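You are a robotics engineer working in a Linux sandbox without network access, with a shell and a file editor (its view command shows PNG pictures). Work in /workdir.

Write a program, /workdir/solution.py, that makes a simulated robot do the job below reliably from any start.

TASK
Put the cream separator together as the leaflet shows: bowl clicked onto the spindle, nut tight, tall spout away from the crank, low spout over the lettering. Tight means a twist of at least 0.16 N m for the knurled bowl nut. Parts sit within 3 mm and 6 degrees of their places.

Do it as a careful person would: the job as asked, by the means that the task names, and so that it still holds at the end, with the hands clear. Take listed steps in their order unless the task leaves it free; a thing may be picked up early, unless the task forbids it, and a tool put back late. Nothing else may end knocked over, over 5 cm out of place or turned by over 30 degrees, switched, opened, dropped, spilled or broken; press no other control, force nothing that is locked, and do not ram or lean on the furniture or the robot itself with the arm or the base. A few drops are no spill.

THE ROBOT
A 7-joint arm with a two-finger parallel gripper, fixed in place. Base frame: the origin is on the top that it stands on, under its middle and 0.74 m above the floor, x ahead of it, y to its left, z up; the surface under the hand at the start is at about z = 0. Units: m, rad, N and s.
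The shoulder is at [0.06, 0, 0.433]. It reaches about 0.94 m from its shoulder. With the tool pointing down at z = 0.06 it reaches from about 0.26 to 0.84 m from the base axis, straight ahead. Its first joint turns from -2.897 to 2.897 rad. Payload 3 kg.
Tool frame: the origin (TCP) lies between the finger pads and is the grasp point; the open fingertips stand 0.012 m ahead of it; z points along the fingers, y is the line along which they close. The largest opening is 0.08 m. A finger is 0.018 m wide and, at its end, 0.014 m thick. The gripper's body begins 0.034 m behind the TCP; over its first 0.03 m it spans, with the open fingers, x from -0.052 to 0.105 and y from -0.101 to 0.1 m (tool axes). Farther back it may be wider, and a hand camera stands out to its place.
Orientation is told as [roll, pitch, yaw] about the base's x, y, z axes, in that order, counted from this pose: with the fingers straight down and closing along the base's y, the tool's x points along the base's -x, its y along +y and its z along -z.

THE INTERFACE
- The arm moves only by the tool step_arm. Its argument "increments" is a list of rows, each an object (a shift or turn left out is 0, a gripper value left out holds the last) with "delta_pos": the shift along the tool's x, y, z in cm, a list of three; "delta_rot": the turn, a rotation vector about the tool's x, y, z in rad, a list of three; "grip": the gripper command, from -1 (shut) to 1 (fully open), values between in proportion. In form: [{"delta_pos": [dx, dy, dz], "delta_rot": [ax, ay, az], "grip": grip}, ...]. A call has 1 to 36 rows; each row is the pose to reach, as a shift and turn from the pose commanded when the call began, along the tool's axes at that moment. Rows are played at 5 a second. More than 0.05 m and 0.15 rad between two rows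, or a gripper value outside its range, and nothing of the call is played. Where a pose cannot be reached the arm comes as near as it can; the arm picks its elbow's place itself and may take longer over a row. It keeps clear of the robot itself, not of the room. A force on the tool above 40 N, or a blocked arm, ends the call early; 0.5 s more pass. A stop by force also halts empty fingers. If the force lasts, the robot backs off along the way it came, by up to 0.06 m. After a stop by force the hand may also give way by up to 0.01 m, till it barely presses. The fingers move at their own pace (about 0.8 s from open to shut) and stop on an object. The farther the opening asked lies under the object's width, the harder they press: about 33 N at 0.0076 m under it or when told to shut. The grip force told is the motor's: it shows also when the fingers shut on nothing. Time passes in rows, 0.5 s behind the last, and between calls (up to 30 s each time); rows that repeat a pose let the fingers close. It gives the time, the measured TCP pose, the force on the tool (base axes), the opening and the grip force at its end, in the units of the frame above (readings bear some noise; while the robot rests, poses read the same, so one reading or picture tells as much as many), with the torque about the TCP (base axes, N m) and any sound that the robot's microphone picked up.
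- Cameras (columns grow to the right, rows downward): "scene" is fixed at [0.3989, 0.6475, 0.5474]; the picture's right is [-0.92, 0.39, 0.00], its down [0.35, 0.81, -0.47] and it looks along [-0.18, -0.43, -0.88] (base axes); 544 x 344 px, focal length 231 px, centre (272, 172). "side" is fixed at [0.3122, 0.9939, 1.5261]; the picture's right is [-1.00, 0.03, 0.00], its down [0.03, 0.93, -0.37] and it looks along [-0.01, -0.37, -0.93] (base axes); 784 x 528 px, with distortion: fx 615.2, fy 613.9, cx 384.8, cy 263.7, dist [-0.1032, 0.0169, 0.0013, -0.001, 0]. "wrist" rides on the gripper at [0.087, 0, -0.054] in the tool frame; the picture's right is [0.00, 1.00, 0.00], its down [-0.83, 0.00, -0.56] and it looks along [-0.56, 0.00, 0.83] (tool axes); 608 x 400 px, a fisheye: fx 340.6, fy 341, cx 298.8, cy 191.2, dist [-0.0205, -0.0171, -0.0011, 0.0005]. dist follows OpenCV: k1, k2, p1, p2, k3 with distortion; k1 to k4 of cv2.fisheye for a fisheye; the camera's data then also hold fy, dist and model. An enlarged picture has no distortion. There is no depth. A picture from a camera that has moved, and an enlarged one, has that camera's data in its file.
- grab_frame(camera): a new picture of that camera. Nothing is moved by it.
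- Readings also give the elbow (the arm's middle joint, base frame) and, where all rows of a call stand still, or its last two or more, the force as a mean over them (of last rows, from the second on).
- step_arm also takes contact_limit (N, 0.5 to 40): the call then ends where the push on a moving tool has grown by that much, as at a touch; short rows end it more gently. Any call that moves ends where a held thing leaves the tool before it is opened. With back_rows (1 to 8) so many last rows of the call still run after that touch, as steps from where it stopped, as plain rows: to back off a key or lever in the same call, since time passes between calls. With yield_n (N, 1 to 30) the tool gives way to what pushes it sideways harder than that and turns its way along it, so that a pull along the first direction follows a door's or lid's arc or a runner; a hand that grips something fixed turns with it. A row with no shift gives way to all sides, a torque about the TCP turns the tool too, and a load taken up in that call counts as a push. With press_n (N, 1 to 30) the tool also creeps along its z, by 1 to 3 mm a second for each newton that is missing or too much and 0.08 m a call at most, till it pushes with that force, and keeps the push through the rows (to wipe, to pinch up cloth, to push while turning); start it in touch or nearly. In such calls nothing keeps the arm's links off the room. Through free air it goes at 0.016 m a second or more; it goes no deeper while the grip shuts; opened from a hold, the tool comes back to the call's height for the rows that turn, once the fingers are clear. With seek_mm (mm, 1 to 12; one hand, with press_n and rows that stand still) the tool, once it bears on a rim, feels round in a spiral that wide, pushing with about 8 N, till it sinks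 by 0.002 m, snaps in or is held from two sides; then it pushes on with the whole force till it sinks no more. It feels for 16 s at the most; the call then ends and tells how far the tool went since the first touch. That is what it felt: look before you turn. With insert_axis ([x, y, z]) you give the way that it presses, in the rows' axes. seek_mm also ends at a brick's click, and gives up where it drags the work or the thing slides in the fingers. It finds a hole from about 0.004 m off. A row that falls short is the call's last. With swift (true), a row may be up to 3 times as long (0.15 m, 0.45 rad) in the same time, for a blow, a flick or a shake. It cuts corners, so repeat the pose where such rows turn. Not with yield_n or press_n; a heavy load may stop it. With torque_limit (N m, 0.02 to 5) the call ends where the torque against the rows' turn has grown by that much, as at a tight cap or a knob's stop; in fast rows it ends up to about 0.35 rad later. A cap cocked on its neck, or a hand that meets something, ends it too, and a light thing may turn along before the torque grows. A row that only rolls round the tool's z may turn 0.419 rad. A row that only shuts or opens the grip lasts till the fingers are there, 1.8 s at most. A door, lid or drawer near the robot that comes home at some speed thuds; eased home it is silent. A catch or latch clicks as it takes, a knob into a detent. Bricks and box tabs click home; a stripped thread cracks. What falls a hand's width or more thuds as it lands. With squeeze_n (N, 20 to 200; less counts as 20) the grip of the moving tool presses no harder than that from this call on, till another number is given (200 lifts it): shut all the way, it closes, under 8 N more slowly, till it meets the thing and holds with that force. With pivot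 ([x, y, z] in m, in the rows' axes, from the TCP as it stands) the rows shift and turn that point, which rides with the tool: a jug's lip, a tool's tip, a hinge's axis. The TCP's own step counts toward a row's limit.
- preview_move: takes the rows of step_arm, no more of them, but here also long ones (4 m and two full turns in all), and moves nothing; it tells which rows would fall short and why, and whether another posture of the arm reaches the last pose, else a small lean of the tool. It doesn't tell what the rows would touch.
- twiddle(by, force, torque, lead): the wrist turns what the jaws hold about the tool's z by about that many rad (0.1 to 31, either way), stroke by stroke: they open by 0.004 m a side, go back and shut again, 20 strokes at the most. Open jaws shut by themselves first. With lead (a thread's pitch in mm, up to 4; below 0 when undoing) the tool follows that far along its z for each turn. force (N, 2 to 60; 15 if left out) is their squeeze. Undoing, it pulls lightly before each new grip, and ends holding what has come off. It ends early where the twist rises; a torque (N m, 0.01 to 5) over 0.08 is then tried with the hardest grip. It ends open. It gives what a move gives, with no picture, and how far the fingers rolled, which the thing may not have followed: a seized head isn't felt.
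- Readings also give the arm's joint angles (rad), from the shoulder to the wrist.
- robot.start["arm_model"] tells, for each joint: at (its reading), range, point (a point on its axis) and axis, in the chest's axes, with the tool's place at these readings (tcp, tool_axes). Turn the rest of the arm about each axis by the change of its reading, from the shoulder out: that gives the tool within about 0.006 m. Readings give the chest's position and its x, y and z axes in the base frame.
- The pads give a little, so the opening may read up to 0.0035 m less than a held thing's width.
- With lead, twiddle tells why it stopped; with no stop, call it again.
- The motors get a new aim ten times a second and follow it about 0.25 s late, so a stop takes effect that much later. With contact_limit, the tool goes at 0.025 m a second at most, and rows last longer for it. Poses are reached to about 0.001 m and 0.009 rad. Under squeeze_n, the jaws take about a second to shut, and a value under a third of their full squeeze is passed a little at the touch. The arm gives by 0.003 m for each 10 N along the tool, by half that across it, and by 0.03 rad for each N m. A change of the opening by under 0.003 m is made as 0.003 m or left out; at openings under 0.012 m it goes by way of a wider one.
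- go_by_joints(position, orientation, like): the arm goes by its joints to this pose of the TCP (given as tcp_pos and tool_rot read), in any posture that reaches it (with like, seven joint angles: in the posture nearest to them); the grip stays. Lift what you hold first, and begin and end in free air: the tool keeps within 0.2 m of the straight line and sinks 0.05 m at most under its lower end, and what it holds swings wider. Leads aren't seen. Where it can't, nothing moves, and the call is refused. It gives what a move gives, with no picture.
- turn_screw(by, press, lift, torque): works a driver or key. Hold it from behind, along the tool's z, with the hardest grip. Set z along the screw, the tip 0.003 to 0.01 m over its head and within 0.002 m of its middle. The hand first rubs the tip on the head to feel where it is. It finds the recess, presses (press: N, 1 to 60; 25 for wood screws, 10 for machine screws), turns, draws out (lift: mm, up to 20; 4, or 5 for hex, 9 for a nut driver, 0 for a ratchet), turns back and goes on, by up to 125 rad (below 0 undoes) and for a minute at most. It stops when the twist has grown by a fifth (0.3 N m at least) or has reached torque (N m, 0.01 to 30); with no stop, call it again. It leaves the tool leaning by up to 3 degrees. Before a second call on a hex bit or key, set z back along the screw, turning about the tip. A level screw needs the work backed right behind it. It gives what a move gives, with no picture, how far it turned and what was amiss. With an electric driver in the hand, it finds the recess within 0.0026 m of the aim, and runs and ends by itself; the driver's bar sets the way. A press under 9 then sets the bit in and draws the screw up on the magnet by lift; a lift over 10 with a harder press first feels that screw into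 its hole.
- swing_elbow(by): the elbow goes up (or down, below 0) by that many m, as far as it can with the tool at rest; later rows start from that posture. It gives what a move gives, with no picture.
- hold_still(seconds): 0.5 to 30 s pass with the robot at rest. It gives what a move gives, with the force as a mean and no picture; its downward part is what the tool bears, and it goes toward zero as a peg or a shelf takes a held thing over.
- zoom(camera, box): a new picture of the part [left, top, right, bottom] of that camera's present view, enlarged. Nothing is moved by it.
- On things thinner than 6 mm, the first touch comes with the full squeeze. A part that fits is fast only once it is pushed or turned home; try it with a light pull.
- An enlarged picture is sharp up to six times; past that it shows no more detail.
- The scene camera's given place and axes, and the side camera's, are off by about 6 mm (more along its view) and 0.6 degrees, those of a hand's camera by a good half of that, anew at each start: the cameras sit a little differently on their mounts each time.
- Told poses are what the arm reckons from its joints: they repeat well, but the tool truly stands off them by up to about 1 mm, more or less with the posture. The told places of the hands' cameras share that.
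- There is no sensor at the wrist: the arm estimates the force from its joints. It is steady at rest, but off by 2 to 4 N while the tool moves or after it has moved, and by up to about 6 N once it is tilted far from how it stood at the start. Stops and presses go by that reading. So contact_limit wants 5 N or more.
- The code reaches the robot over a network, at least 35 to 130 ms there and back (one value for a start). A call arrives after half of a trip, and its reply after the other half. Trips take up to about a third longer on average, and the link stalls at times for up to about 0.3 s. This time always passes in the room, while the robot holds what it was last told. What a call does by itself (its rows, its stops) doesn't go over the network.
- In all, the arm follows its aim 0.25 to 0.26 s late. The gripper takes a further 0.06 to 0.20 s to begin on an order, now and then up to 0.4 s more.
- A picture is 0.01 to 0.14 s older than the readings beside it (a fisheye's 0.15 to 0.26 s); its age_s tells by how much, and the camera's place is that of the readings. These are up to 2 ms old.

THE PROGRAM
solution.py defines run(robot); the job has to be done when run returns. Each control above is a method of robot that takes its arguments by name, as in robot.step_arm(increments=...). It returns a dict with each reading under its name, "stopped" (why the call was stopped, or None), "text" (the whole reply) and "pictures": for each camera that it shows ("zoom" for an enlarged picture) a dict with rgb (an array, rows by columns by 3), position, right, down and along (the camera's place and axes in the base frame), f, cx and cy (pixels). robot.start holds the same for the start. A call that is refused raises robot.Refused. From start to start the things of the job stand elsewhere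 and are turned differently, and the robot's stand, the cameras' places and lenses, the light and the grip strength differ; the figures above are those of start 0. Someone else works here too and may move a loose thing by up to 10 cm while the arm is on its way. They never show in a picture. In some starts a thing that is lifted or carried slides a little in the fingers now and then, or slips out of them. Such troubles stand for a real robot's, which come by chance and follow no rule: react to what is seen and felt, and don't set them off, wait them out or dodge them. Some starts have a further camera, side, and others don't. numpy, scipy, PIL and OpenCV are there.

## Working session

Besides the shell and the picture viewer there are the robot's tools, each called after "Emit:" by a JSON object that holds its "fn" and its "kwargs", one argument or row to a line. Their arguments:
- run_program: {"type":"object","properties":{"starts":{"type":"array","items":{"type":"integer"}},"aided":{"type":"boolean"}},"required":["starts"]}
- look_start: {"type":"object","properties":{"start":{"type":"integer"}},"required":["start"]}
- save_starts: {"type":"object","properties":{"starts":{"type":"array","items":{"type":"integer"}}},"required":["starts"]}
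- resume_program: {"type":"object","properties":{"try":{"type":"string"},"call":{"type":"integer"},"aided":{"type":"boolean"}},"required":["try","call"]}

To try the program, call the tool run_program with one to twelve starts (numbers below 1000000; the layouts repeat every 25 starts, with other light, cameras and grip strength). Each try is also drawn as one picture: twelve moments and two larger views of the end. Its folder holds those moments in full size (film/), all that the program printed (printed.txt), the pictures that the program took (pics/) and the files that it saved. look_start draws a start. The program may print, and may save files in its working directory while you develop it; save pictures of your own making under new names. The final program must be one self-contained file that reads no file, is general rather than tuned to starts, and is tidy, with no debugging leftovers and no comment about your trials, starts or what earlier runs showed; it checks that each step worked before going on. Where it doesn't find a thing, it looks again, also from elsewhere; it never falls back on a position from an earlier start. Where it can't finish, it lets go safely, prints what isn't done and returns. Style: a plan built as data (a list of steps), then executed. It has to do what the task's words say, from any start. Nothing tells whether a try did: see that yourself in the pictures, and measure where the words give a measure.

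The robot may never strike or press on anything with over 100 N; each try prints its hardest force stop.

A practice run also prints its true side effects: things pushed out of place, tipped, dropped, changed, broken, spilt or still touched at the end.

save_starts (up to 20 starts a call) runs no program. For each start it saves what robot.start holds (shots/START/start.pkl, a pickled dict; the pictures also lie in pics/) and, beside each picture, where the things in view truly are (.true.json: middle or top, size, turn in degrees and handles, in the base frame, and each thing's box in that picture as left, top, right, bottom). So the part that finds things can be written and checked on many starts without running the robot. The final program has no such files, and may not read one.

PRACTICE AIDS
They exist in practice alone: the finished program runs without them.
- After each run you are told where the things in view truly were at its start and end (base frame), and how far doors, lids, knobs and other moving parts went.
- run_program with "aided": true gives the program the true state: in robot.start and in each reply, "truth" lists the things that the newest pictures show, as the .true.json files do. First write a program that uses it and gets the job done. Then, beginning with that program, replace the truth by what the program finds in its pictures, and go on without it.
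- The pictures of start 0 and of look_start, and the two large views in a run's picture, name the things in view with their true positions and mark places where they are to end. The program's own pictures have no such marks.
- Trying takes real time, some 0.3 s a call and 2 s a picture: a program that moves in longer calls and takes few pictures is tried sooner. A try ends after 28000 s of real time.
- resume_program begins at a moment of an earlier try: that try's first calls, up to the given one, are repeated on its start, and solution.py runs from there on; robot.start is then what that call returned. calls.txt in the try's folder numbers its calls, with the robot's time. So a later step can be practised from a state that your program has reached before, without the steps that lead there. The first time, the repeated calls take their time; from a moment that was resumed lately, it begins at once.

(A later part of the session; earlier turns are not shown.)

```bash
cd /workdir && cat src/a_geom.py src/e_kin.py src/f_arm.py src/g_scene.py src/h_plan.py
```

```text
import itertools
import math
import re
import time
from dataclasses import dataclass, replace
from functools import cached_property, lru_cache

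import cv2
import numpy as np
from scipy.optimize import least_squares
from scipy.spatial.transform import Rotation

MM = 1e-3
UP = np.array([0.0, 0.0, 1.0])
TOOL_DOWN = np.diag([-1.0, 1.0, -1.0])


class Trouble(Exception):
    """A step did not work out; the text says what was seen or felt."""


# ---------------------------------------------------------------- geometry

def norm(v):
    return np.sqrt(np.einsum("...i,...i", v, v))


def unit(v):
    v = np.asarray(v, float)
    return v / (norm(v)[..., None] + 1e-12)


def turn(vector):
    return cv2.Rodrigues(np.asarray(vector, float))[0]


def turn_of(matrix):
    return Rotation.from_matrix(matrix).as_rotvec()


def heading(angle):
    return np.array([math.cos(angle), math.sin(angle), 0.0])


def bearing(v):
    return math.atan2(v[1], v[0])


def wrap(angle):
    return (angle + math.pi) % math.tau - math.pi


def angle_between(a, b):
    return math.acos(np.clip(unit(a) @ unit(b), -1, 1))


def swing(a, b):
    """The shortest turn that takes direction a to direction b."""
    axis = np.cross(a, b)
    return turn(unit(axis if norm(axis) > 1e-9 else [1, 0, 0]) * angle_between(a, b))


def thinned(items, most):
    return items if len(items) <= most else items[np.linspace(0, len(items) - 1, most).astype(int)]


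def circle(count):
    return np.arange(count) * math.tau / count


class Pose:
    """A rigid placement: called on points it maps them, and `@` chains two."""

    def __init__(self, p=(0, 0, 0), R=np.eye(3)):
        self.p, self.R = np.array(p, float), np.array(R, float)

    def __call__(self, points):
        return np.asarray(points, float) @ self.R.T + self.p

    def __matmul__(self, other):
        return Pose(self(other.p), self.R @ other.R)

    @property
    def inverse(self):
        return Pose(-self.R.T @ self.p, self.R.T)

    @property
    def axis(self):
        return self.R[:, 2]

    @property
    def yaw(self):
        return bearing(self.R[:, 0])

    @property
    def tilt(self):
        return angle_between(self.axis, UP)

    def shifted(self, by):
        return Pose(self.p + by, self.R)

    def turned(self, vector, about):
        R = turn(vector)
        return Pose(about + R @ (self.p - about), R @ self.R)


def upright(p, yaw=0.0):
    return Pose(p, turn(UP * yaw))


def partway(a, b, share):
    return a.turned(share * turn_of(b.R @ a.R.T), a.p).shifted(share * (b.p - a.p))


def apart(a, b):
    """How far two poses differ, a turn counted as the way it takes a point 0.1 m off."""
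    return norm(a.p - b.p) + 0.1 * norm(turn_of(a.R @ b.R.T))


# ---------------------------------------------------------------- the arm

class Kinematics:
    """The arm's joints as told at the start, for judging reach and posture."""

    def __init__(self, start):
        model = start["arm_model"]
        chest = Pose(start["chest position"], np.array(start["chest axes"]).T)
        self.zero = np.array(model["at"])
        self.low, self.high = np.array(model["range"]).T
        self.points = chest(model["point"])
        self.axes = unit(model["axis"]) @ chest.R.T
        self.tool = tool_pose(start)

    def forward(self, joints):
        """The tool's pose, and each joint's point and axis."""
        link, points, axes = Pose(), [], []
        for point, axis, angle in zip(self.points, self.axes, joints - self.zero):
            points.append(link(point))
            axes.append(link.R @ axis)
            link = link @ Pose().turned(axis * angle, point)
        return link @ self.tool, np.array(points), np.array(axes)

    def forearm(self, joints):
        _, points, axes = self.forward(joints)
        return Thing(FOREARM, Pose(points[5], np.array([np.cross(axes[4], axes[5]), axes[5], -axes[4]]).T))

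    def cramp(self, joints):
        """Above zero where the elbow is nearly folded or the wrist nearly straight: there the arm, left to itself, writhes."""
        return max(0, joints[3] - self.high[3] + 0.22) + max(0, 0.25 - joints[5]) + max(0, abs(joints[2]) - 0.9)

    def azimuth(self, point):
        return bearing(point - self.points[0])

    def solve(self, goal, joints=None, margin=0.05):
        """Joint angles that reach the goal with the elbow up, or None."""
        if joints is None:
            azimuth = self.azimuth(goal.p - 0.15 * goal.axis)
            level = swing(goal.axis, -UP) @ goal.R @ TOOL_DOWN
            middle = (self.low[6] + self.high[6]) / 2
            roll = middle + wrap(azimuth - bearing(level[:, 0]) - middle)
            joints = np.array([azimuth - 0.05, 0.3, 0.05, 2.0, 0.0, 0.9, roll])
        low, high = self.low + margin, self.high - margin
        low[3], high[3] = 0.65, self.high[3] - 0.008
        for _ in range(40):
            tool, points, axes = self.forward(joints)
            error = np.r_[goal.p - tool.p, 0.3 * turn_of(goal.R @ tool.R.T)]
            if norm(error) < 4e-4:
                return joints
            freedom = np.array([1, 1, 0.25, 1, 1, 1, 1.0])
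            for _ in range(2):
                J = np.c_[np.cross(axes, tool.p - points), 0.3 * axes].T * freedom
                step = freedom * (J.T @ np.linalg.solve(J @ J.T + 2e-5 * np.eye(6), error))
                freedom[(joints >= high) & (step > 0) | (joints <= low) & (step < 0)] = 0
            joints = np.clip(joints + step / max(1, abs(step).max() / 0.4), low, high)
        return None


def tool_pose(reading):
    return Pose(reading["tcp_pos"], Rotation.from_euler("xyz", reading["tool_rot"]).as_matrix() @ TOOL_DOWN)


SHORT = "it fell short"


class Arm:
    """The robot's controls, in terms of poses in the base frame."""

    def __init__(self, robot):
        self.robot, self.reading = robot, robot.start
        self.kinematics = Kinematics(robot.start)
        picture = robot.start["pictures"]["wrist"]
        self.lens = Lens(picture)
        self.mount = self.pose.inverse @ told_camera(picture)
        self.correction = Pose()             # from the camera's told place to its true one
        self.aim = self.pose                 # the pose last commanded, from which rows count
        self.closed_on = 0.0
        self.heard_click = False

    @property
    def pose(self):
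        return tool_pose(self.reading)

    @property
    def here(self):
        """The aim, moved to where the tool is, which may have given way to something."""
        return Pose(self.pose.p, self.aim.R)

    @property
    def gap(self):
        return self.reading["finger_gap"]

    @property
    def joints(self):
        return np.array(self.reading["joint angles"])

    def do(self, control, aim=None, **arguments):
        """Calls a control that is to end at the aim; gives the reason if it was stopped."""
        self.reading = getattr(self.robot, control)(**arguments)
        self.heard_click |= bool(re.search("^heard.*(snap|click)", self.reading["text"], re.MULTILINE))
        if aim is None or self.reading["stopped"]:
            self.aim = self.pose
        elif aim is self.aim or "yield_n" in arguments:
            self.aim = aim
        else:
            self.aim = self.pose if apart(aim, self.pose) > 0.004 else partway(aim, self.pose, 0.5)
        return self.reading["stopped"]

    def glide(self, *goals, pace=0.04, **options):
        """Moves the tool along straight lines through the goals, by at most `pace` a row."""
        path, last = [], self.here
        for goal in goals:
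            count = 1 + int(max(norm(goal.p - last.p) / pace, norm(turn_of(goal.R @ last.R.T)) / 0.14))
            path += [partway(last, goal, k / count) for k in range(1, count + 1)]
            last = goal
        while path:
            steps = [self.aim.inverse @ pose for pose in path[:18]]
            rows = [{"delta_pos": (100 * step.p).tolist(), "delta_rot": turn_of(step.R).tolist()} for step in steps]
            aim, path = path[len(rows) - 1], path[len(rows):]
            if self.do("step_arm", aim, increments=rows, **options) or apart(aim, self.pose) > 0.008:
                return self.reading["stopped"] or SHORT
        return None

    def swing_to(self, joints):
        """Goes through free air to that posture."""
        goal = self.kinematics.forward(joints)[0]
        orientation = Rotation.from_matrix(goal.R @ TOOL_DOWN).as_euler("xyz")
        return self.do("go_by_joints", goal, position=goal.p.tolist(), orientation=orientation.tolist(), like=joints.tolist())

    def travel(self, goal):
        """Goes to a pose high above everything; says whether it is within reach."""
        joints = self.kinematics.solve(goal)
        try:
            return joints is not None and not self.swing_to(joints)
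        except self.robot.Refused:
            return False

    def set_gap(self, gap, **options):
        return self.do("step_arm", self.aim, increments=[{"grip": float(np.clip(gap / 0.04 - 1, -1, 1))}], **options)

    def close(self, force):
        if self.set_gap(0, squeeze_n=force):
            self.glide(self.aim.shifted(UP * MM))
            self.set_gap(0)
        self.closed_on = self.gap

    @property
    def gripping(self):
        return self.gap > max(MM, 0.6 * self.closed_on) and self.reading["finger_force"] > 3

    def aimed(self, point, distance, yaw, tilt=0.0, off=0.5):
        """The tool pose whose camera has the point at that distance, `off` rad from the fingers' direction."""
        R = turn(UP * yaw) @ turn([0, tilt, 0]) @ TOOL_DOWN
        return Pose(point - R @ (distance * np.array([-math.sin(off), 0, math.cos(off)]) + self.mount.p), R)

    def look(self, points=None, border=0.0):
        """A view from the hand once it has settled: all of it, or enlarged round the points."""
        time.sleep(0.4)
        if points is None:
            picture = self.robot.grab_frame(camera="wrist")["pictures"]["wrist"]
        else:
            q = (self.pose @ self.mount @ self.correction).inverse(np.reshape(points, (-1, 3)))
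            uv = self.lens.pixels(q)
            half = max(50, np.ptp(uv, axis=0).max() / 2 + border / norm(q).mean() * self.lens.focal[0])
            middle = np.clip((uv.min(0) + uv.max(0)) / 2, 50, self.lens.size - 50)
            box = np.clip([middle - half, middle + half], 0, self.lens.size).astype(int)
            picture = self.robot.zoom(camera="wrist", box=box.ravel().tolist())["pictures"]["zoom"]
        return View(picture, self.correction, Thing(Shape(*hand(self.gap).solids[:7]), self.pose))


# ---------------------------------------------------------------- the scene

def grid(centre, half_x, half_y, step):
    xs, ys = (np.arange(-half, half + step / 2, step) for half in (half_x, half_y))
    return centre(np.stack(np.meshgrid(xs, ys, [0.0]), -1).reshape(-1, 3))


def housing_in(view):
    """The best fit of the housing among the red places of the view."""
    spots = grid(Pose(UP * 0.01), 0.8, 0.8, 0.006)
    cups = spots + 0.1 * UP
    red = view.within(view.pixels(cups)) & (norm(view.lookup(view.tint, cups) - RED) < 0.4)
    guesses = distinct(scan(HOUSING, 0, circle(24), view, spots[red], 0.004), 4)
    return max((fit(guess, [view], spread(0.004, 0.006, 0.015, 0.1)) for guess in guesses), key=lambda t: t.score, default=None)


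def calibrate(housing, views, pad_views):
    """The camera's offset on its mount, and the housing's pose, on which all views agree."""
    doubt = np.r_[[0.004] * 3, [0.007] * 3, 0.02, 0.02, 0.001, 0.1]

    def matched(thing, view, off, error):
        alone = fit(thing, [view], off)
        points, uv, normals, weight = edge_matches(alone, view, 0.5 * MM)
        return view, thing, alone.pose.inverse(points), uv, normals * weight[:, None] * view.scale(thing.middle) / error

    def unpack(x):
        x = x * doubt
        return Pose(x[:3], turn(x[3:6])), upright([*(housing.pose.p[:2] + x[6:8]), 0.01 + x[8]], housing.pose.yaw + x[9])

    def misses(x):
        correction, pose = unpack(x)
        rows = [x]
        for view, thing, points, uv, normals in matches:
            points = (pose if thing is housing else thing.pose)(points)
            rows.append(((view.lens.pixels((view.told @ correction).inverse(points)) - uv) * normals).sum(1))
        return np.concatenate(rows)

    matches = [matched(housing, view, spread(0.006, 0.005, 0.015, 0.03), 2 * MM) for view in views]
    rough = least_squares(misses, np.zeros(10)).x
    for view in pad_views:
        view.camera, view.gripper = view.told @ unpack(rough)[0], Thing(PADS, view.gripper.pose)
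        matches.append(matched(view.gripper, view, spread(0.001, 0.001, 0.003, 0.003), 0.6 * MM))
    correction, pose = unpack(least_squares(misses, rough).x)
    return correction, Thing(HOUSING, pose)


def overlap(a, b):
    """Whether two things would take up the same room."""
    return norm(a.middle - b.middle) < a.shape.radius + b.shape.radius and (
        min(a.distance(b.cloud).min(), b.distance(a.cloud).min()) < -6 * MM or norm(a.middle - b.middle) < 0.015)


def borrowed(thing, view, known):
    """The share of the thing's edges that the view shows in front of known things, whose own they may be."""
    points = view.outline(thing, most=100)[0]
    behind = 2 * points - view.camera.p
    hidden = [other.hides(behind, view.camera.p) for other in known if other.shape is not HOLDER]
    return np.any(hidden, 0).mean() if len(points) else 1.0


def views_of(thing, views, others):
    """Those of the views that show most of the thing."""
    return [view for view in views if view.shows(thinned(thing.cloud, 60), others).mean() > 0.8]


class Scene:
    """What is known of the things on the table."""

    def __init__(self, housing):
        self.mat = Thing(MAT, housing.pose)
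        self.pedestal, self.mast = Thing(PEDESTAL, Pose()), Thing(MAST, Pose())
        self.fixtures = [self.pedestal, self.mast]
        self.stack = [housing]
        self.loose = []
        self.mirages = []                    # finds that a closer look did not bear out

    def things(self, *without):
        return [thing for thing in self.fixtures + self.stack + self.loose if thing not in without]

    def spots(self, centre, half_x, half_y, step=0.003):
        """Places round the centre where something could rest, on the mat or the table."""
        spots = grid(Pose([*centre[:2], self.mat.pose.p[2]], self.mat.pose.R), half_x, half_y, step)
        spots[self.mat.distance(spots) > MM, 2] -= 0.01
        return spots

    def grounded(self, thing, view):
        """The thing stood straight if nothing could tilt it, and slid along the line of sight till it rests."""
        ray = thing.middle - view.camera.p
        over_mat = self.mat.distance(thing.sketch * [1, 1, 0] + 0.005 * UP) < 0
        if thing.pose.tilt < 0.2 and over_mat.all() == over_mat.any():
            thing = thing.at(thing.pose.turned(turn_of(swing(thing.pose.axis, UP)), thing.middle))
        for _ in range(2):
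            thing = thing.shifted(-ray / ray[2] * np.clip(self.height(thing.cloud), -0.01, 0.01))
        return thing

    def search(self, shape, count, views, spots):
        """Up to `count` things of this shape on the spots, apart from those known."""
        known, fits, found = self.stack + self.loose, [], []
        for thing in known:
            if thing.shape is not HOLDER:
                spots = spots[norm((spots - thing.middle)[:, :2]) > 0.02]
        for tilt in shape.rests:
            yaws = circle(30) if tilt % math.pi else circle(24)[:6] if shape is HOLDER else [0]
            seen_in = {guess: view for view in views for guess in scan(shape, tilt, yaws, view, spots, 2 * MM)}
            for guess in distinct(seen_in, count + 3):
                view, showing = seen_in[guess], views_of(guess, views, known)
                thing = fit(guess, [view], spread(0.003, 0.003, 0.12, 0.2), known)
                if shape in SPOUTS and thing.score > 0.4:
                    thing = best_spin(thing, [view], known)
                if len(showing) > 1:
                    thing = fit(thing, showing, spread(0.002, 0.003, 0.08, 0.05), known)
                thing.score -= (max(0, colour_miss(thing, [view], known) - 0.2) + (0.15 if tilt > 2 else 0)
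                                + 0.6 * max(0, borrowed(thing, view, known) - 0.3))
                thing.score -= 0.15 * self.doubted(thing)
                fits.append(self.grounded(thing, view))
            found = []
            for thing in sorted(fits, key=lambda t: -t.score):
                if len(found) < count and thing.score > 0.4 and not any(overlap(thing, other) for other in known + found):
                    found.append(thing)
            if len(found) == count and found[-1].score > 0.6:
                break
        return found

    def take_stock(self, wanted, views, spots):
        """Forgets the loose things that are gone from their places, looks for those that are missing, and gives these."""
        for thing in list(self.loose):
            near = views_of(thing, views, self.things(thing))
            if near and max(fit(thing, [view], spread(0.003, 0.002, 0.04, 0.04)).score for view in near) < 0.36:
                self.loose.remove(thing)
        old = len(self.loose)
        for shape in (TANK, CHAMBER, LOW_SPOUT, TALL_SPOUT, DISC, TOP_DISC, DISTRIBUTOR, FLOAT, HOLDER, HOOD, BOWL, NUT, STOPPER):
            count = wanted.count(shape) - len(self.loose_like(shape))
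            if count > 0:
                self.loose += self.search(shape, count, views, spots)
        return self.loose[old:]

    def doubted(self, thing):
        return any(other.shape is thing.shape and norm(other.middle - thing.middle) < 0.02 for other in self.mirages)

    def on_stack(self, thing):
        return norm((thing.middle - self.mat.pose.p)[:2]) < 0.05

    def update(self, old, new):
        self.loose[self.loose.index(old)] = new
        return new

    def loose_like(self, shape):
        return [thing for thing in self.loose if thing.shape is shape]

    def height(self, points):
        """How far the lowest of the points is above the mat or the table."""
        return min(self.mat.distance(points).min(), points[:, 2].min() - self.mat.pose.p[2] + 0.01)


def boxed(points, low, high):
    for k in (2, 0, 1):
        points = points[(points[:, k] > low[k]) & (points[:, k] < high[k])]
    return points


def room(thing, others, rises=(0,), ample=0.025):
    """The least distance between the thing, raised by each of the rises, and the others."""
    corners = thing.pose(list(itertools.product(*np.transpose(thing.shape.bounds))))
    low, high = corners.min(0) - ample, corners.max(0) + ample + UP * max(rises)
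    clouds = [other.cloud for other in others if (other.middle + other.shape.radius > low).all()
              and (other.middle - other.shape.radius < high).all()]
    points = boxed(np.concatenate(clouds + [np.zeros((0, 3))]), low, high)
    points = thing.pose.inverse(np.concatenate([points[points[:, 2] > low[2] + rise] - UP * rise for rise in rises]))
    low, high = thing.shape.bounds
    return thing.shape.distance(boxed(points, low - ample, high + ample)).min(initial=ample)


# ---------------------------------------------------------------- the plan

@dataclass(frozen=True)
class Grip:
    """Where the pads bear on a part, in mm: at one of the `heights` on its axis, or on a wall `out` from it."""
    heights: tuple
    width: float
    depths: tuple            # how far ahead of the TCP that place may lie
    lean: float = 15.0       # the most that the fingers may lean from the part's axis, in degrees
    least: float = 0.0       # and the least
    out: float = 0.0
    flare: float = 0.0       # how far the faces that they bear on lean from that axis, in degrees
    plays: tuple = (8, 4)    # room left for each pad on the way in
    slack: float = 3.0       # and on the way out
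    feel: float = 0.0        # how much deeper the fingers go, to a touch
    force: float = 200.0     # the most that they squeeze with, in N


@dataclass(frozen=True)
class Step:
    """One picture of the leaflet: a part, what it is centred on, and its foot's height (mm) above the mat."""
    name: str
    shape: Shape
    onto: Shape
    seat: float
    entry: float             # its foot's height where it first meets the others
    slide: float = 0.0       # how far above its seat it may be let go
    nests: bool = False      # whether its foot goes into a rim, rather than over a stem or down a hole
    yaw: float = None        # degrees from the crank, for a spout
    finish: str = None       # what fastens it
    travel: float = 0.0      # and how much farther down that takes it


PLAN = [
    Step("bowl bottom", BOWL, HOUSING, 96.5, 125, finish="click", travel=1.5),
    Step("distributor", DISTRIBUTOR, BOWL, 102.3, 222.5, slide=75),
    *(Step(f"disc {k + 1}", DISC, BOWL, 112 + 10 * k, 222.5, slide=70) for k in range(6)),
    Step("top disc", TOP_DISC, BOWL, 172, 222.5, slide=30),
    Step("hood", HOOD, BOWL, 102.3, 222.5, slide=10),
    Step("nut", NUT, BOWL, 210.2, 223.5, finish="tighten", travel=13.3),
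    Step("tall spout", TALL_SPOUT, HOUSING, 118.3, 226, nests=True, yaw=180),
    Step("low spout", LOW_SPOUT, TALL_SPOUT, 198.2, 226, nests=True, yaw=-90),
    Step("float chamber", CHAMBER, LOW_SPOUT, 232.2, 240, nests=True),
    Step("float", FLOAT, CHAMBER, 242.2, 272, slide=8),
    Step("tank", TANK, CHAMBER, 262.5, 272, nests=True),
    Step("stopper", STOPPER, TANK, 273.7, 289, slide=4),
]
TORQUE, PITCH = 0.25, 2      # of the nut, in N m and mm
SPOUTS = TALL_SPOUT, LOW_SPOUT
SQUAT = DISTRIBUTOR, DISC, TOP_DISC, NUT, FLOAT      # these fall back on their feet when let go at a slant

GRIPS = {
    BOWL: [Grip((100, 60, 80, 40), 15.8, (2,), lean=135, plays=(10, 4))],
    DISTRIBUTOR: [Grip((19.5,), 26, (8,)), Grip((1,), 54, (3, 7), lean=180, least=75)],
    DISC: [Grip((21.5,), 26, (9.2,)), Grip((1,), 58, (3, 7), lean=180, least=75)],
    TOP_DISC: [Grip((22,), 26, (9,)), Grip((1,), 58, (3, 7), lean=180, least=75)],
    HOOD: [Grip((104.2,), 32, (8.7,)), Grip((69, 45, 20), 68, (7,), lean=135, plays=(6, 4))],
    NUT: [Grip((8,), 31, (6, 2, 9), lean=105)],
    TALL_SPOUT: [Grip((80,), 4, (5,), out=47.9, plays=(8, 4, 2.2), slack=2.2)],
    LOW_SPOUT: [Grip((33,), 4, (4,), out=47.9)],
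    CHAMBER: [Grip((29,), 58, (3,))],
    FLOAT: [Grip((20,), 12, (7, 10), plays=(8, 4, 1.6), slack=1.6), Grip((5.5,), 44, (3, 7), lean=180, least=75)],
    TANK: [Grip((60,), 4, (4,), out=62.5, flare=7.1)],
    STOPPER: [Grip((70, 75), 22, (3, 6, 9), lean=135, plays=(6, 4)), Grip((46, 25), 9.6, (8.5,), lean=135, plays=(6, 4)),
              Grip((70,), 19.7, (18.3,), lean=0, flare=90, plays=(4.5,), feel=3, force=20),
              Grip((70,), 20.5, (18.3,), lean=105, flare=77, plays=(5,), feel=3, force=20),
              Grip((73,), 24.8, (3, 6, 9), lean=135, out=1.4, flare=25, plays=(4,)),
              Grip((75,), 24.4, (3, 6, 9), lean=135, out=5, flare=45, plays=(4,))],
}
```

```bash
cd /workdir && cat dev/hooks.py; cat dev/sim.py; cat tmp/s48.py tmp/s49.py; cat dev/step.sh dev/brief.sh mk.sh; dev/step.sh 027_start12 16 40 200
```

```text
# ======== development hooks (never part of the final file)
import pickle, time, os, traceback
np.set_printoptions(precision=3, suppress=True, linewidth=200)
NAME = {v: k for k, v in list(globals().items()) if isinstance(v, Shape)}
TRUE = {'copper distributor':DISTRIBUTOR,'skimming disc':DISC,'brass top disc':TOP_DISC,'bowl hood':HOOD,'tall milk spout':TALL_SPOUT,'low cream spout':LOW_SPOUT,'float chamber':CHAMBER,'copper float':FLOAT,'milk tank':TANK,'tank stopper':STOPPER,'bowl bottom':BOWL}
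LOG = dict(calls=0, views=[], truth=None, t0=time.time(), job=None)
def f1(v): return '[' + ' '.join(f'{x:.1f}' for x in v) + ']'
def desc(t):
    if t is None: return 'None'
    F = LOG['job'].scene.mat.pose if LOG['job'].scene else Pose()
    s = f"{NAME.get(t.shape)} {f1(F.inverse(t.pose.p)*1000)} tilt {math.degrees(t.pose.tilt):.1f} yaw {math.degrees(wrap(t.pose.yaw-F.yaw)):.0f} s{t.score:.2f}"
    c = t.pose(t.shape.middle + [0.029 if t.shape in (TALL_SPOUT, LOW_SPOUT) else 0, 0, 0])
    xs = [x for x in LOG['truth'] or [] if TRUE.get(x['name']) is t.shape]
    if xs:
        x = min(xs, key=lambda x: norm(c - x['centre'])); s += f" err {f1((c - x['centre'])*1000)} true tilt {x['tilt']}"
    return s
class Proxy:
    def __init__(s, robot): s.r = robot; s.start = robot.start; s.Refused = robot.Refused
    def __getattr__(s, name):
        def call(**kw):
            LOG['calls'] += 1
            r = getattr(s.r, name)(**kw)
            if r.get('truth') is not None: LOG['truth'] = r['truth']
            if name not in ('zoom', 'grab_frame', 'preview_move', 'hold_still'):
                now = tool_pose(r); cmd = LOG.get('cmd')
                if name == 'step_arm' and cmd and not r['stopped']:
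                    row = kw['increments'][-1]; cmd = cmd @ Pose(np.array(row.get('delta_pos', [0,0,0]))/100, turn(row.get('delta_rot', [0,0,0])))
                elif name == 'go_by_joints': cmd = tool_pose(dict(tcp_pos=kw['position'], tool_rot=kw['orientation']))
                else: cmd = now
                LOG['cmd'] = cmd; E = f"e{f1((now.p-cmd.p)*1000)}r{norm(turn_of(now.R@cmd.R.T))*1000:.0f}"
                F = LOG['job'].scene.mat.pose if LOG['job'] and LOG['job'].scene else Pose()
                opt = {k: v for k, v in kw.items() if k not in ('increments', 'position', 'orientation', 'like')}
                extra = [l for l in r['text'].split('\n') if l.split(':')[0] not in ('mean force','mean moment','clock','tcp_pos','tool_rot','force','moment','finger_gap','finger_force','joint angles','elbow','chest position','chest axes','stops so far',"joints allow a turn about the tool's z of")]
                if not LOG.get('quiet'): print(f"    #{LOG['calls']} {name[:4]}{len(kw.get('increments', ''))} {opt or ''} t{r['clock']} p{f1(F.inverse(r['tcp_pos'])*1000)} {E} j{'%.2f,%.2f'%(r['joint angles'][2],r['joint angles'][4])} F{f1(r['force'])} g{r['finger_gap']*1000:.1f}/{r['finger_force']:.0f} {' '.join(extra).replace('the force on the tool changed by as much as was asked','touch').split('; the commanded pose')[0]}")
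            return r
        return call
_vi = View.__init__
def _init(self, picture, corr, grip):
    _vi(self, picture, corr, grip); LOG['last'] = self; self.rgb = picture['rgb']; self.call = LOG['calls']
    small = {k: v for k, v in picture.items() if k != 'rgb'}
    LOG['views'].append(dict(call=LOG['calls'], pic=small, corr=(corr.p, corr.R), tool=(grip.pose.p, grip.pose.R), gap=LOG['job'].arm.gap, truth=LOG['truth'])); self.rec = LOG['views'][-1]
View.__init__ = _init
def draw(v, t, others=()):
    im = (255*(v.rgb[..., ::-1]/255.)**0.8).astype(np.uint8).copy(); P, T = v.outline(t, others)
    if len(P):
        for u, s in zip(v.pixels(P), v.agreement(P, v.normals(P, T), 0.35*MM)): cv2.circle(im, (int(u[0]*8), int(u[1]*8)), 9, (0,255,0) if s > 0.5 else (255,0,255), -1, cv2.LINE_AA, 3)
    cv2.putText(im, f"{v.call} {NAME.get(t.shape)} {t.score:.2f}", (4, 20), 0, 0.7, (0,255,255), 2)
    cv2.imwrite(f"o{v.call:03d}_{NAME.get(t.shape)}.jpg", im)
pk = lambda t: t and (NAME[t.shape], t.pose.p, t.pose.R, t.score)
up = lambda t: t and Thing(globals()[t[0]], Pose(t[1], t[2]), t[3])
_fit = fit
def fit(thing, views, doubt, others=()):
    t = _fit(thing, views, doubt, others); who = traceback.extract_stack(limit=2)[0].name
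    if who not in ('search', 'take_stock', '<genexpr>', 'calibrate', '<lambda>', 'matched', 'best_spin'):
        print(f"  {who}@{views[-1].call}: {desc(t)} moved {f1((t.middle-thing.middle)*1000)}"); draw(views[-1], t, others)
        views[-1].rec.setdefault('fits', []).append(dict(who=who, prior=pk(thing), result=pk(t), doubt=doubt, others=[pk(o) for o in others]))
    return t
def traced(cls, name, show):
    old = getattr(cls, name)
    def new(self, *a, **k):
        t0 = time.time(); r = old(self, *a, **k); print(f"  {name} ({time.time()-t0:.1f}s): {show(self, r, *a)}"); return r
    setattr(cls, name, new)
traced(Job, 'find_housing', lambda j, r: f"{j.scene.mat.pose.p} {j.scene.mat.pose.yaw:.3f} corr {f1(j.arm.correction.p*1000)} {f1(turn_of(j.arm.correction.R)*1000)}")
traced(Job, 'survey', lambda j, r, *a: '\n     ' + '\n     '.join(desc(t) for t in j.scene.fixtures[2:] + j.scene.loose))
traced(Job, 'look_round', lambda j, r, *a: ' | '.join(desc(t) for t in j.scene.loose if norm((t.middle-a[0])[:2]) < 0.16))
def hdesc(part, h): return f"{NAME[h.shape]} grip {GRIPS[h.shape].index(h.grip)} z{h.pose.p[2]*1000:.0f} open {h.opening*1000:.0f} lean {math.degrees(angle_between(h.pose.axis, -UP)):.0f} tool tilt {math.degrees(angle_between((part.pose@h.pose).axis, -UP)):.0f}" if h else 'None'
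traced(Planner, 'any_grasp', lambda p, r, part, *a: hdesc(part, r))
traced(Planner, 'shove', lambda p, r, part: r and f"from {f1(p.scene.mat.pose.inverse(r[0].p)*1000)} to {f1(p.scene.mat.pose.inverse(r[1].p)*1000)}")
traced(Job, 'park', lambda j, r, *a: desc(j.scene.loose[-1]))
_bs = best_spin
def best_spin(thing, views, *a):
    t = _bs(thing, views, *a); others = a[0] if a else ()
    if traceback.extract_stack(limit=2)[0].name != 'search': print(f"  spin@{views[-1].call}: {desc(t)} was {math.degrees(wrap(t.pose.yaw-thing.pose.yaw)):.0f} off"); draw(views[-1], t, others)
    return t
_af = Job.account_for
def _account(self, step, **k):
    n = len(self.scene.stack); seat = self.seat(step); _af(self, step, **k)
    if len(self.scene.stack) > n:
        t = self.scene.stack[-1]; print("  seat", desc(t), "off", f1(seat.inverse(t.pose.p) * 1000)); draw(LOG['last'], t, self.scene.stack[:-1])
Job.account_for = _account
def state(j):
    s = j.scene
    return dict(calls=LOG['calls'], corr=(j.arm.correction.p, j.arm.correction.R), fixtures=[pk(t) for t in s.fixtures], stack=[pk(t) for t in s.stack], loose=[pk(t) for t in s.loose], mat=pk(s.mat), start=LOG['start'])
STATES = {}
_ji = Job.__init__
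def _jinit(self, robot): LOG['job'] = self; _ji(self, robot)
Job.__init__ = _jinit
_fp = Job.fit_part
def _fit_part(self, step):
    k = PLAN.index(step); STATES[k] = state(self); LOG['fails'] = 0
    print(f"== {k} {step.name} after call {LOG['calls']} real {time.time()-LOG['t0']:.0f}s")
    if k == 0 and 'after_survey' in globals(): after_survey(self)
    if k >= STOP: raise SystemExit
    try: return _fp(self, step)
    except Trouble: raise
    except Exception: print('Error', traceback.format_exc()[-900:]); raise
Job.fit_part = _fit_part
_run = run
def run(robot):
    robot = Proxy(robot); LOG['truth'] = robot.start.get('truth')
    try:
        if RESUME:
            S = pickle.load(open(f'/workdir/runs/{RESUME[0]}/states.pkl', 'rb'))[RESUME[1]]; now = robot.start
            robot.start = LOG['start'] = S['start']; job = Job(robot); LOG['calls'] = S['calls']
            job.arm.reading = now; job.arm.aim = job.arm.pose; job.arm.correction = Pose(*S['corr'])
            job.scene = s = Scene(up(S['mat'])); job.planner = Planner(job.kinematics, s)
            s.fixtures, s.stack, s.loose = ([up(t) for t in S[k]] for k in ('fixtures', 'stack', 'loose'))
            if len(s.fixtures) == 2: s.fixtures.insert(1, Thing(MAST, Pose()))
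            s.pedestal, s.mast = s.fixtures[:2]
            if 'hack' in globals(): hack(job)
            for step in PLAN[RESUME[1]:]: job.fit_part(step)
        else:
            LOG['start'] = {k: v for k, v in robot.start.items() if k != 'truth'}; _run(robot)
    except SystemExit: pass
    except Exception: print(traceback.format_exc()[-900:])
    finally:
        pickle.dump(STATES, open('states.pkl', 'wb')); pickle.dump(LOG['views'], open('views.pkl', 'wb'))
        print('-' * 1 + ' ' * 2000 + f"done real {time.time()-LOG['t0']:.0f}s")
# kinematic stand-in: whole job with perfect perception. sim.py RUN[:seed] ...
exec(open('/workdir/dev/lib.py').read())
class Refused(Exception): pass
class Fake:
    Refused=Refused
    def __init__(s,start): s.start=start; s.K=Kinematics(start); s.j=np.array(start['joint angles']); s.gap=0.08; s.force=0; s.n=0; s.worst=0; s.job=None; s.near=(1,'')
    def read(s,stopped=None,text=''):
        s.n+=1; P=s.K.forward(s.j)[0]; s.worst=max(s.worst,abs(s.j[2]))
        return {'tcp_pos':P.p,'tool_rot':Rotation.from_matrix(P.R@TOOL_DOWN).as_euler('xyz'),'joint angles':s.j,'finger_gap':s.gap,'finger_force':s.force,'stopped':stopped,'text':text}
    def step_arm(s,increments,**k):
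        P=s.K.forward(s.j)[0]; last=Pose()
        for row in increments:
            if 'grip' in row:
                s.gap,s.force=(row['grip']+1)*0.04,0
                if s.gap==0 and 'squeeze_n' in k: s.gap,s.force=s.job.lasthold.width,30
                continue
            d=Pose(np.array(row.get('delta_pos',[0,0,0]))/100,turn(row.get('delta_rot',[0,0,0])))
            assert norm(d.p-last.p)<0.05 and norm(turn_of(d.R@last.R.T))<0.15; last=d
            j=s.K.solve(P@d,s.j,0.0)
            if j is None: break
            s.j=j
        return s.read(text='heard: snap' if k.get('contact_limit')==14 else '')
    def go_by_joints(s,position,orientation,like): s.j=np.array(like); return s.read()
class SimJob(Job):
    def choose(s,step): part,hold=Job.choose(s,step); s.lasthold=hold; s.log.append(f"t{math.degrees(part.pose.tilt):.0f}{'' if part.shape is step.shape else NAME[part.shape][:5]}g{GRIPS[hold.shape].index(hold.grip)}/{math.degrees(angle_between((part.pose@hold.pose).axis,-UP)):.0f}") if part.pose.tilt>0.4 or part.shape is not step.shape else 0; return part,hold
    def inspect(s,thing): return Thing(thing.shape,thing.pose,0.9)
    def in_hand(s): pass
    def click(s,step): pass
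    def tighten(s,step): pass
    def nest(s,goal): return True
    def take_stock(s,views,spots):
        if s.fell: s.scene.loose.append(s.fell); s.fell=None
    def let_go(s):
        Job.let_go(s); p=s.astray
        if 0.3<p.pose.tilt<1: s.fell=p.at(upright([*p.pose.p[:2],s.scene.spots(p.pose.p,0,0)[0,2]]))
    def shove(s,part):
        r=s.planner.shove(part); s.log.append('shove' if r else 'noshove')
        if r: s.fell=part.shifted(r[1].p-r[0].p-0.008*unit(r[1].p-r[0].p))
        Job.shove(s,part)
    def account_for(s,step,fastened=False):
        seat=s.seat(step); m=seat(step.shape.middle); az=s.kinematics.azimuth(seat.p)
        if step.shape in SPOUTS and not s.gets_to(s.over(m,0.3)): s.log.append('noview')
        s.astray=None; s.scene.stack.append(Thing(step.shape,seat))
_rt=Planner.route
def route(p,start,joints,goal,load,bj):
    r=_rt(p,start,joints,goal,load,bj)
    if bj and not r: JOB.log.append('noroute')
    elif bj:
        off=max(norm((p.kinematics.forward(c[-1])[0].p-e.p)[:2]) for c,e in zip(r,(start,goal)))
        if off>0.005: JOB.log.append(f'aside{off*1000:.0f}/{min(p.load_room(j,load) for c in r for a,b in zip([c[0]]+waypoints(c),waypoints(c)) for j in between(a,b,0.05))*1000:.0f}')
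    return r
Planner.route=route
def toss(sc,t,rng,tilt):
    for _ in range(200):
        spot=sc.spots(t.middle+np.r_[rng.uniform(-.12,.12,2),0],0,0)[0]; q=sc.mat.pose.inverse(spot)
        n=t.at(resting(t.shape,tilt,rng.uniform(0,math.tau)).shifted(spot))
        if abs(q[0])<0.44 and -0.2<q[1]<0.2 and abs(sc.height(n.cloud))<0.001 and all(min(o.distance(n.cloud).min(),n.distance(o.cloud).min())>0.001 for o in sc.things(t) if norm(o.middle-n.middle)<o.shape.radius+n.shape.radius): return sc.update(t,n)
    return t
def make(arg):
    global JOB
    run,*seed=arg.split(':'); st=runstates(run)[0]; rob=Fake(st['start']); JOB=rob.job=job=SimJob(rob); job.log=[]; job.fell=None; job.arm.look=lambda *a:None
    job.scene=sc=Scene(up(st['stack'][0])); job.planner=Planner(job.kinematics,sc); sc.fixtures+=[up(t) for t in st['fixtures'][-1:]]; sc.loose=[up(t) for t in st['loose']]
    if seed:
        rng=np.random.default_rng(int(seed[0])); parts=[t for t in sc.loose if t.shape in GRIPS]
        for i in rng.permutation(len(parts))[:5]:
            t=parts[i]; toss(sc,t,rng,rng.choice(t.shape.rests) if t.shape is not STOPPER else t.shape.rests[0])
    return job,rob
if __name__=='__main__':
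  for arg in sys.argv[1:]:
    job,rob=make(arg); T=time.time(); print('##',arg)
    try:
        f=job.scene.mat.pose; job.rise(max(0,0.42-job.arm.pose.p[2])); job.move_over(f([0.29,0.26,0.05]),0.54); job.survey()
        for step in PLAN:
            n=rob.n; rob.worst=0; job.fit_part(step)
            if job.log or rob.worst>1.1 or rob.n-n>40: print('  ',step.name,*job.log,f'calls {rob.n-n} j3 {rob.worst:.1f}',flush=True)
            job.log=[]
    except Trouble as e: print('   FAILED',e,job.log[:6])
    print(f'   {time.time()-T:.0f}s',flush=True)
__name__='x'
exec(open('/workdir/dev/sim.py').read())
job,rob=make(sys.argv[1]); K=int(sys.argv[2]); sc=job.scene
f=sc.mat.pose; job.rise(max(0,0.42-job.arm.pose.p[2])); job.move_over(f([0.29,0.26,0.05]),0.54); job.survey()
for step in PLAN[:K]: job.fit_part(step)
pk=lambda t:(([k for k,v in SH.items() if v is t.shape][0]),t.pose.p,t.pose.R,t.score)
pickle.dump(dict(j=rob.j,gap=rob.gap,stack=[pk(t) for t in sc.stack],loose=[pk(t) for t in sc.loose]),open('/workdir/tmp/simstate.pkl','wb'))
__name__='x'
exec(open('/workdir/dev/sim.py').read())
job,rob=make(sys.argv[1]); K=int(sys.argv[2]); sc=job.scene; S=pickle.load(open('/workdir/tmp/simstate.pkl','rb'))
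rob.j,rob.gap=S['j'],S['gap']; job.arm.reading=rob.read(); job.arm.aim=job.arm.pose; sc.stack=[up(t) for t in S['stack']]; sc.loose=[up(t) for t in S['loose']]
print('mat',sc.mat.pose.p,sc.mat.pose.yaw)
for t in sc.loose: print('  ',NAME[t.shape],t.middle,round(math.degrees(t.pose.tilt)),round(math.degrees(bearing(t.pose.axis))))
_g=Job.gets_to
def g(s,goal,onward=0.0):
    a=s.arm.pose; r=_g(s,goal,onward); print('  gets_to',a.p,'->',goal.p,'axis',goal.axis,'held',bool(s.held),r,s.arm.joints); return r
Job.gets_to=g
step=PLAN[K]
for _ in range(int(sys.argv[3])):
    try:
        job.place(step) if job.held else job.pick(step)
    except Trouble as e: print('T',e)
    if step not in job.remaining: break
print(job.log)
P=job.planner; K_=job.kinematics; pose,j=job.arm.aim,job.arm.joints; load=job.load
print('fresh',K_.solve(pose))
for k in range(12):
    print(pose.p,j,'load %.3f fore %.3f'%(P.load_room(j,load),P.forearm_room(j)))
    r=P.step_up(pose,j,load,True)
    if not r:
        h=K_.solve(pose.shifted(UP*.025),j); print('stuck',h,h is not None and (P.forearm_room(h),P.load_room(h,load)))
        for a in circle(6): print(K_.solve(pose.shifted(UP*.025+0.012*heading(a)),j))
        break
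    pose,j=r
#!/bin/bash
# step.sh RUN K [N] : first N lines of step K
awk -v k="$2" '/^== /{on=($2==k)} on' /workdir/runs/$1/printed.txt | sed 's/ e\[[^]]*\]r[0-9]*//; s/ true tilt/ tt/' | head -${3:-40} | cut -c1-${4:-175}
#!/bin/bash
# brief.sh RUN... : troubles, force stops and odd things per run
for r in "$@"; do echo "#### $r"; awk '/^== /{step=$0; next} /^[a-z][a-z0-9 ]*: /||/Trouble|Error|Refused/||/exceed|blocked|heard|fell short|left the/{ if(step!=""){print step; step=""} print substr($0,1,230)}' runs/$r/printed.txt | uniq -c | sed 's/^ *1 //'; done
#!/bin/bash
# mk.sh STOP [RUN STEP] : dev build; prints the call number to resume at
cd /workdir; (cat src/*.py dev/hooks.py; echo "STOP=$1"; if [ -n "$2" ]; then echo "RESUME=('$2',$3)"; else echo "RESUME=None"; fi; [ -n "$HACK" ] && cat $HACK) > solution.py
python3 -c "import ast;ast.parse(open('solution.py').read())"
[ -n "$2" ] && grep "^== $3 " runs/$2/printed.txt; true
== 16 stopper after call 393 real 4570s
  any_grasp (3.4s): STOPPER grip 5 z80 open 32 lean 60 tool tilt 32
    #394 step1  t843.9 p[-44.7 -41.5 381.5] j0.06,0.15 F[0.6 -0.4 -1.9] g32.0/0 
stopper: there is no clear way for the arm
  any_grasp (3.7s): STOPPER grip 5 z80 open 32 lean 60 tool tilt 32
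    #395 step1  t850.0 p[-44.7 -41.5 381.5] j0.06,0.15 F[0.6 -0.5 -1.8] g32.0/0 
stopper: there is no clear way for the arm
  any_grasp (4.1s): STOPPER grip 5 z80 open 32 lean 60 tool tilt 32
    #396 step1  t856.9 p[-44.7 -41.5 381.5] j0.06,0.15 F[0.6 -0.5 -1.9] g32.0/0 
stopper: there is no clear way for the arm
  any_grasp (3.4s): STOPPER grip 5 z80 open 32 lean 60 tool tilt 32
    #397 step1  t862.4 p[-44.7 -41.5 381.5] j0.06,0.15 F[0.6 -0.4 -1.8] g32.0/0 
stopper: there is no clear way for the arm
  any_grasp (3.5s): STOPPER grip 5 z80 open 32 lean 60 tool tilt 32
    #398 step1  t868.2 p[-44.7 -41.5 381.5] j0.06,0.15 F[0.6 -0.4 -1.8] g32.0/0 
stopper: there is no clear way for the arm
  any_grasp (3.3s): STOPPER grip 5 z80 open 32 lean 60 tool tilt 32
    #399 step1  t873.8 p[-44.7 -41.5 381.5] j0.06,0.15 F[0.6 -0.5 -1.8] g32.0/0 
stopper: there is no clear way for the arm
  any_grasp (3.3s): STOPPER grip 5 z80 open 32 lean 60 tool tilt 32
    #400 step1  t879.3 p[-44.7 -41.5 381.5] j0.06,0.15 F[0.9 -0.3 -2.0] g32.0/0 
stopper: there is no clear way for the arm
  any_grasp (3.8s): STOPPER grip 5 z80 open 32 lean 60 tool tilt 32
    #401 step1  t885.2 p[-44.7 -41.5 381.5] j0.06,0.15 F[0.7 -0.3 -2.1] g32.0/0 
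stopper: there is no clear way for the arm
  any_grasp (3.3s): STOPPER grip 5 z80 open 32 lean 60 tool tilt 32
    #402 step1  t890.6 p[-44.7 -41.5 381.5] j0.06,0.15 F[0.9 -0.4 -1.8] g32.0/0 
stopper: there is no clear way for the arm
  any_grasp (3.3s): STOPPER grip 5 z80 open 32 lean 60 tool tilt 32
    #403 step1  t895.9 p[-44.7 -41.5 381.5] j0.06,0.15 F[0.7 -0.5 -2.0] g32.0/0 
stopper: there is no clear way for the arm
  any_grasp (3.4s): STOPPER grip 5 z80 open 32 lean 60 tool tilt 32
    #404 step1  t901.3 p[-44.7 -41.5 381.5] j0.06,0.15 F[0.7 -0.4 -2.0] g32.0/0 
stopper: there is no clear way for the arm
  any_grasp (3.4s): STOPPER grip 5 z80 open 32 lean 60 tool tilt 32
    #405 step1  t906.7 p[-44.7 -41.5 381.5] j0.06,0.15 F[0.6 -0.3 -1.8] g32.0/0 
stopper: there is no clear way for the arm
  any_grasp (3.4s): STOPPER grip 5 z80 open 32 lean 60 tool tilt 32
    #406 step1  t912.2 p[-44.7 -41.5 381.5] j0.06,0.15 F[0.4 -0.4 -1.7] g32.0/0 
stopper: there is no clear way for the arm
```

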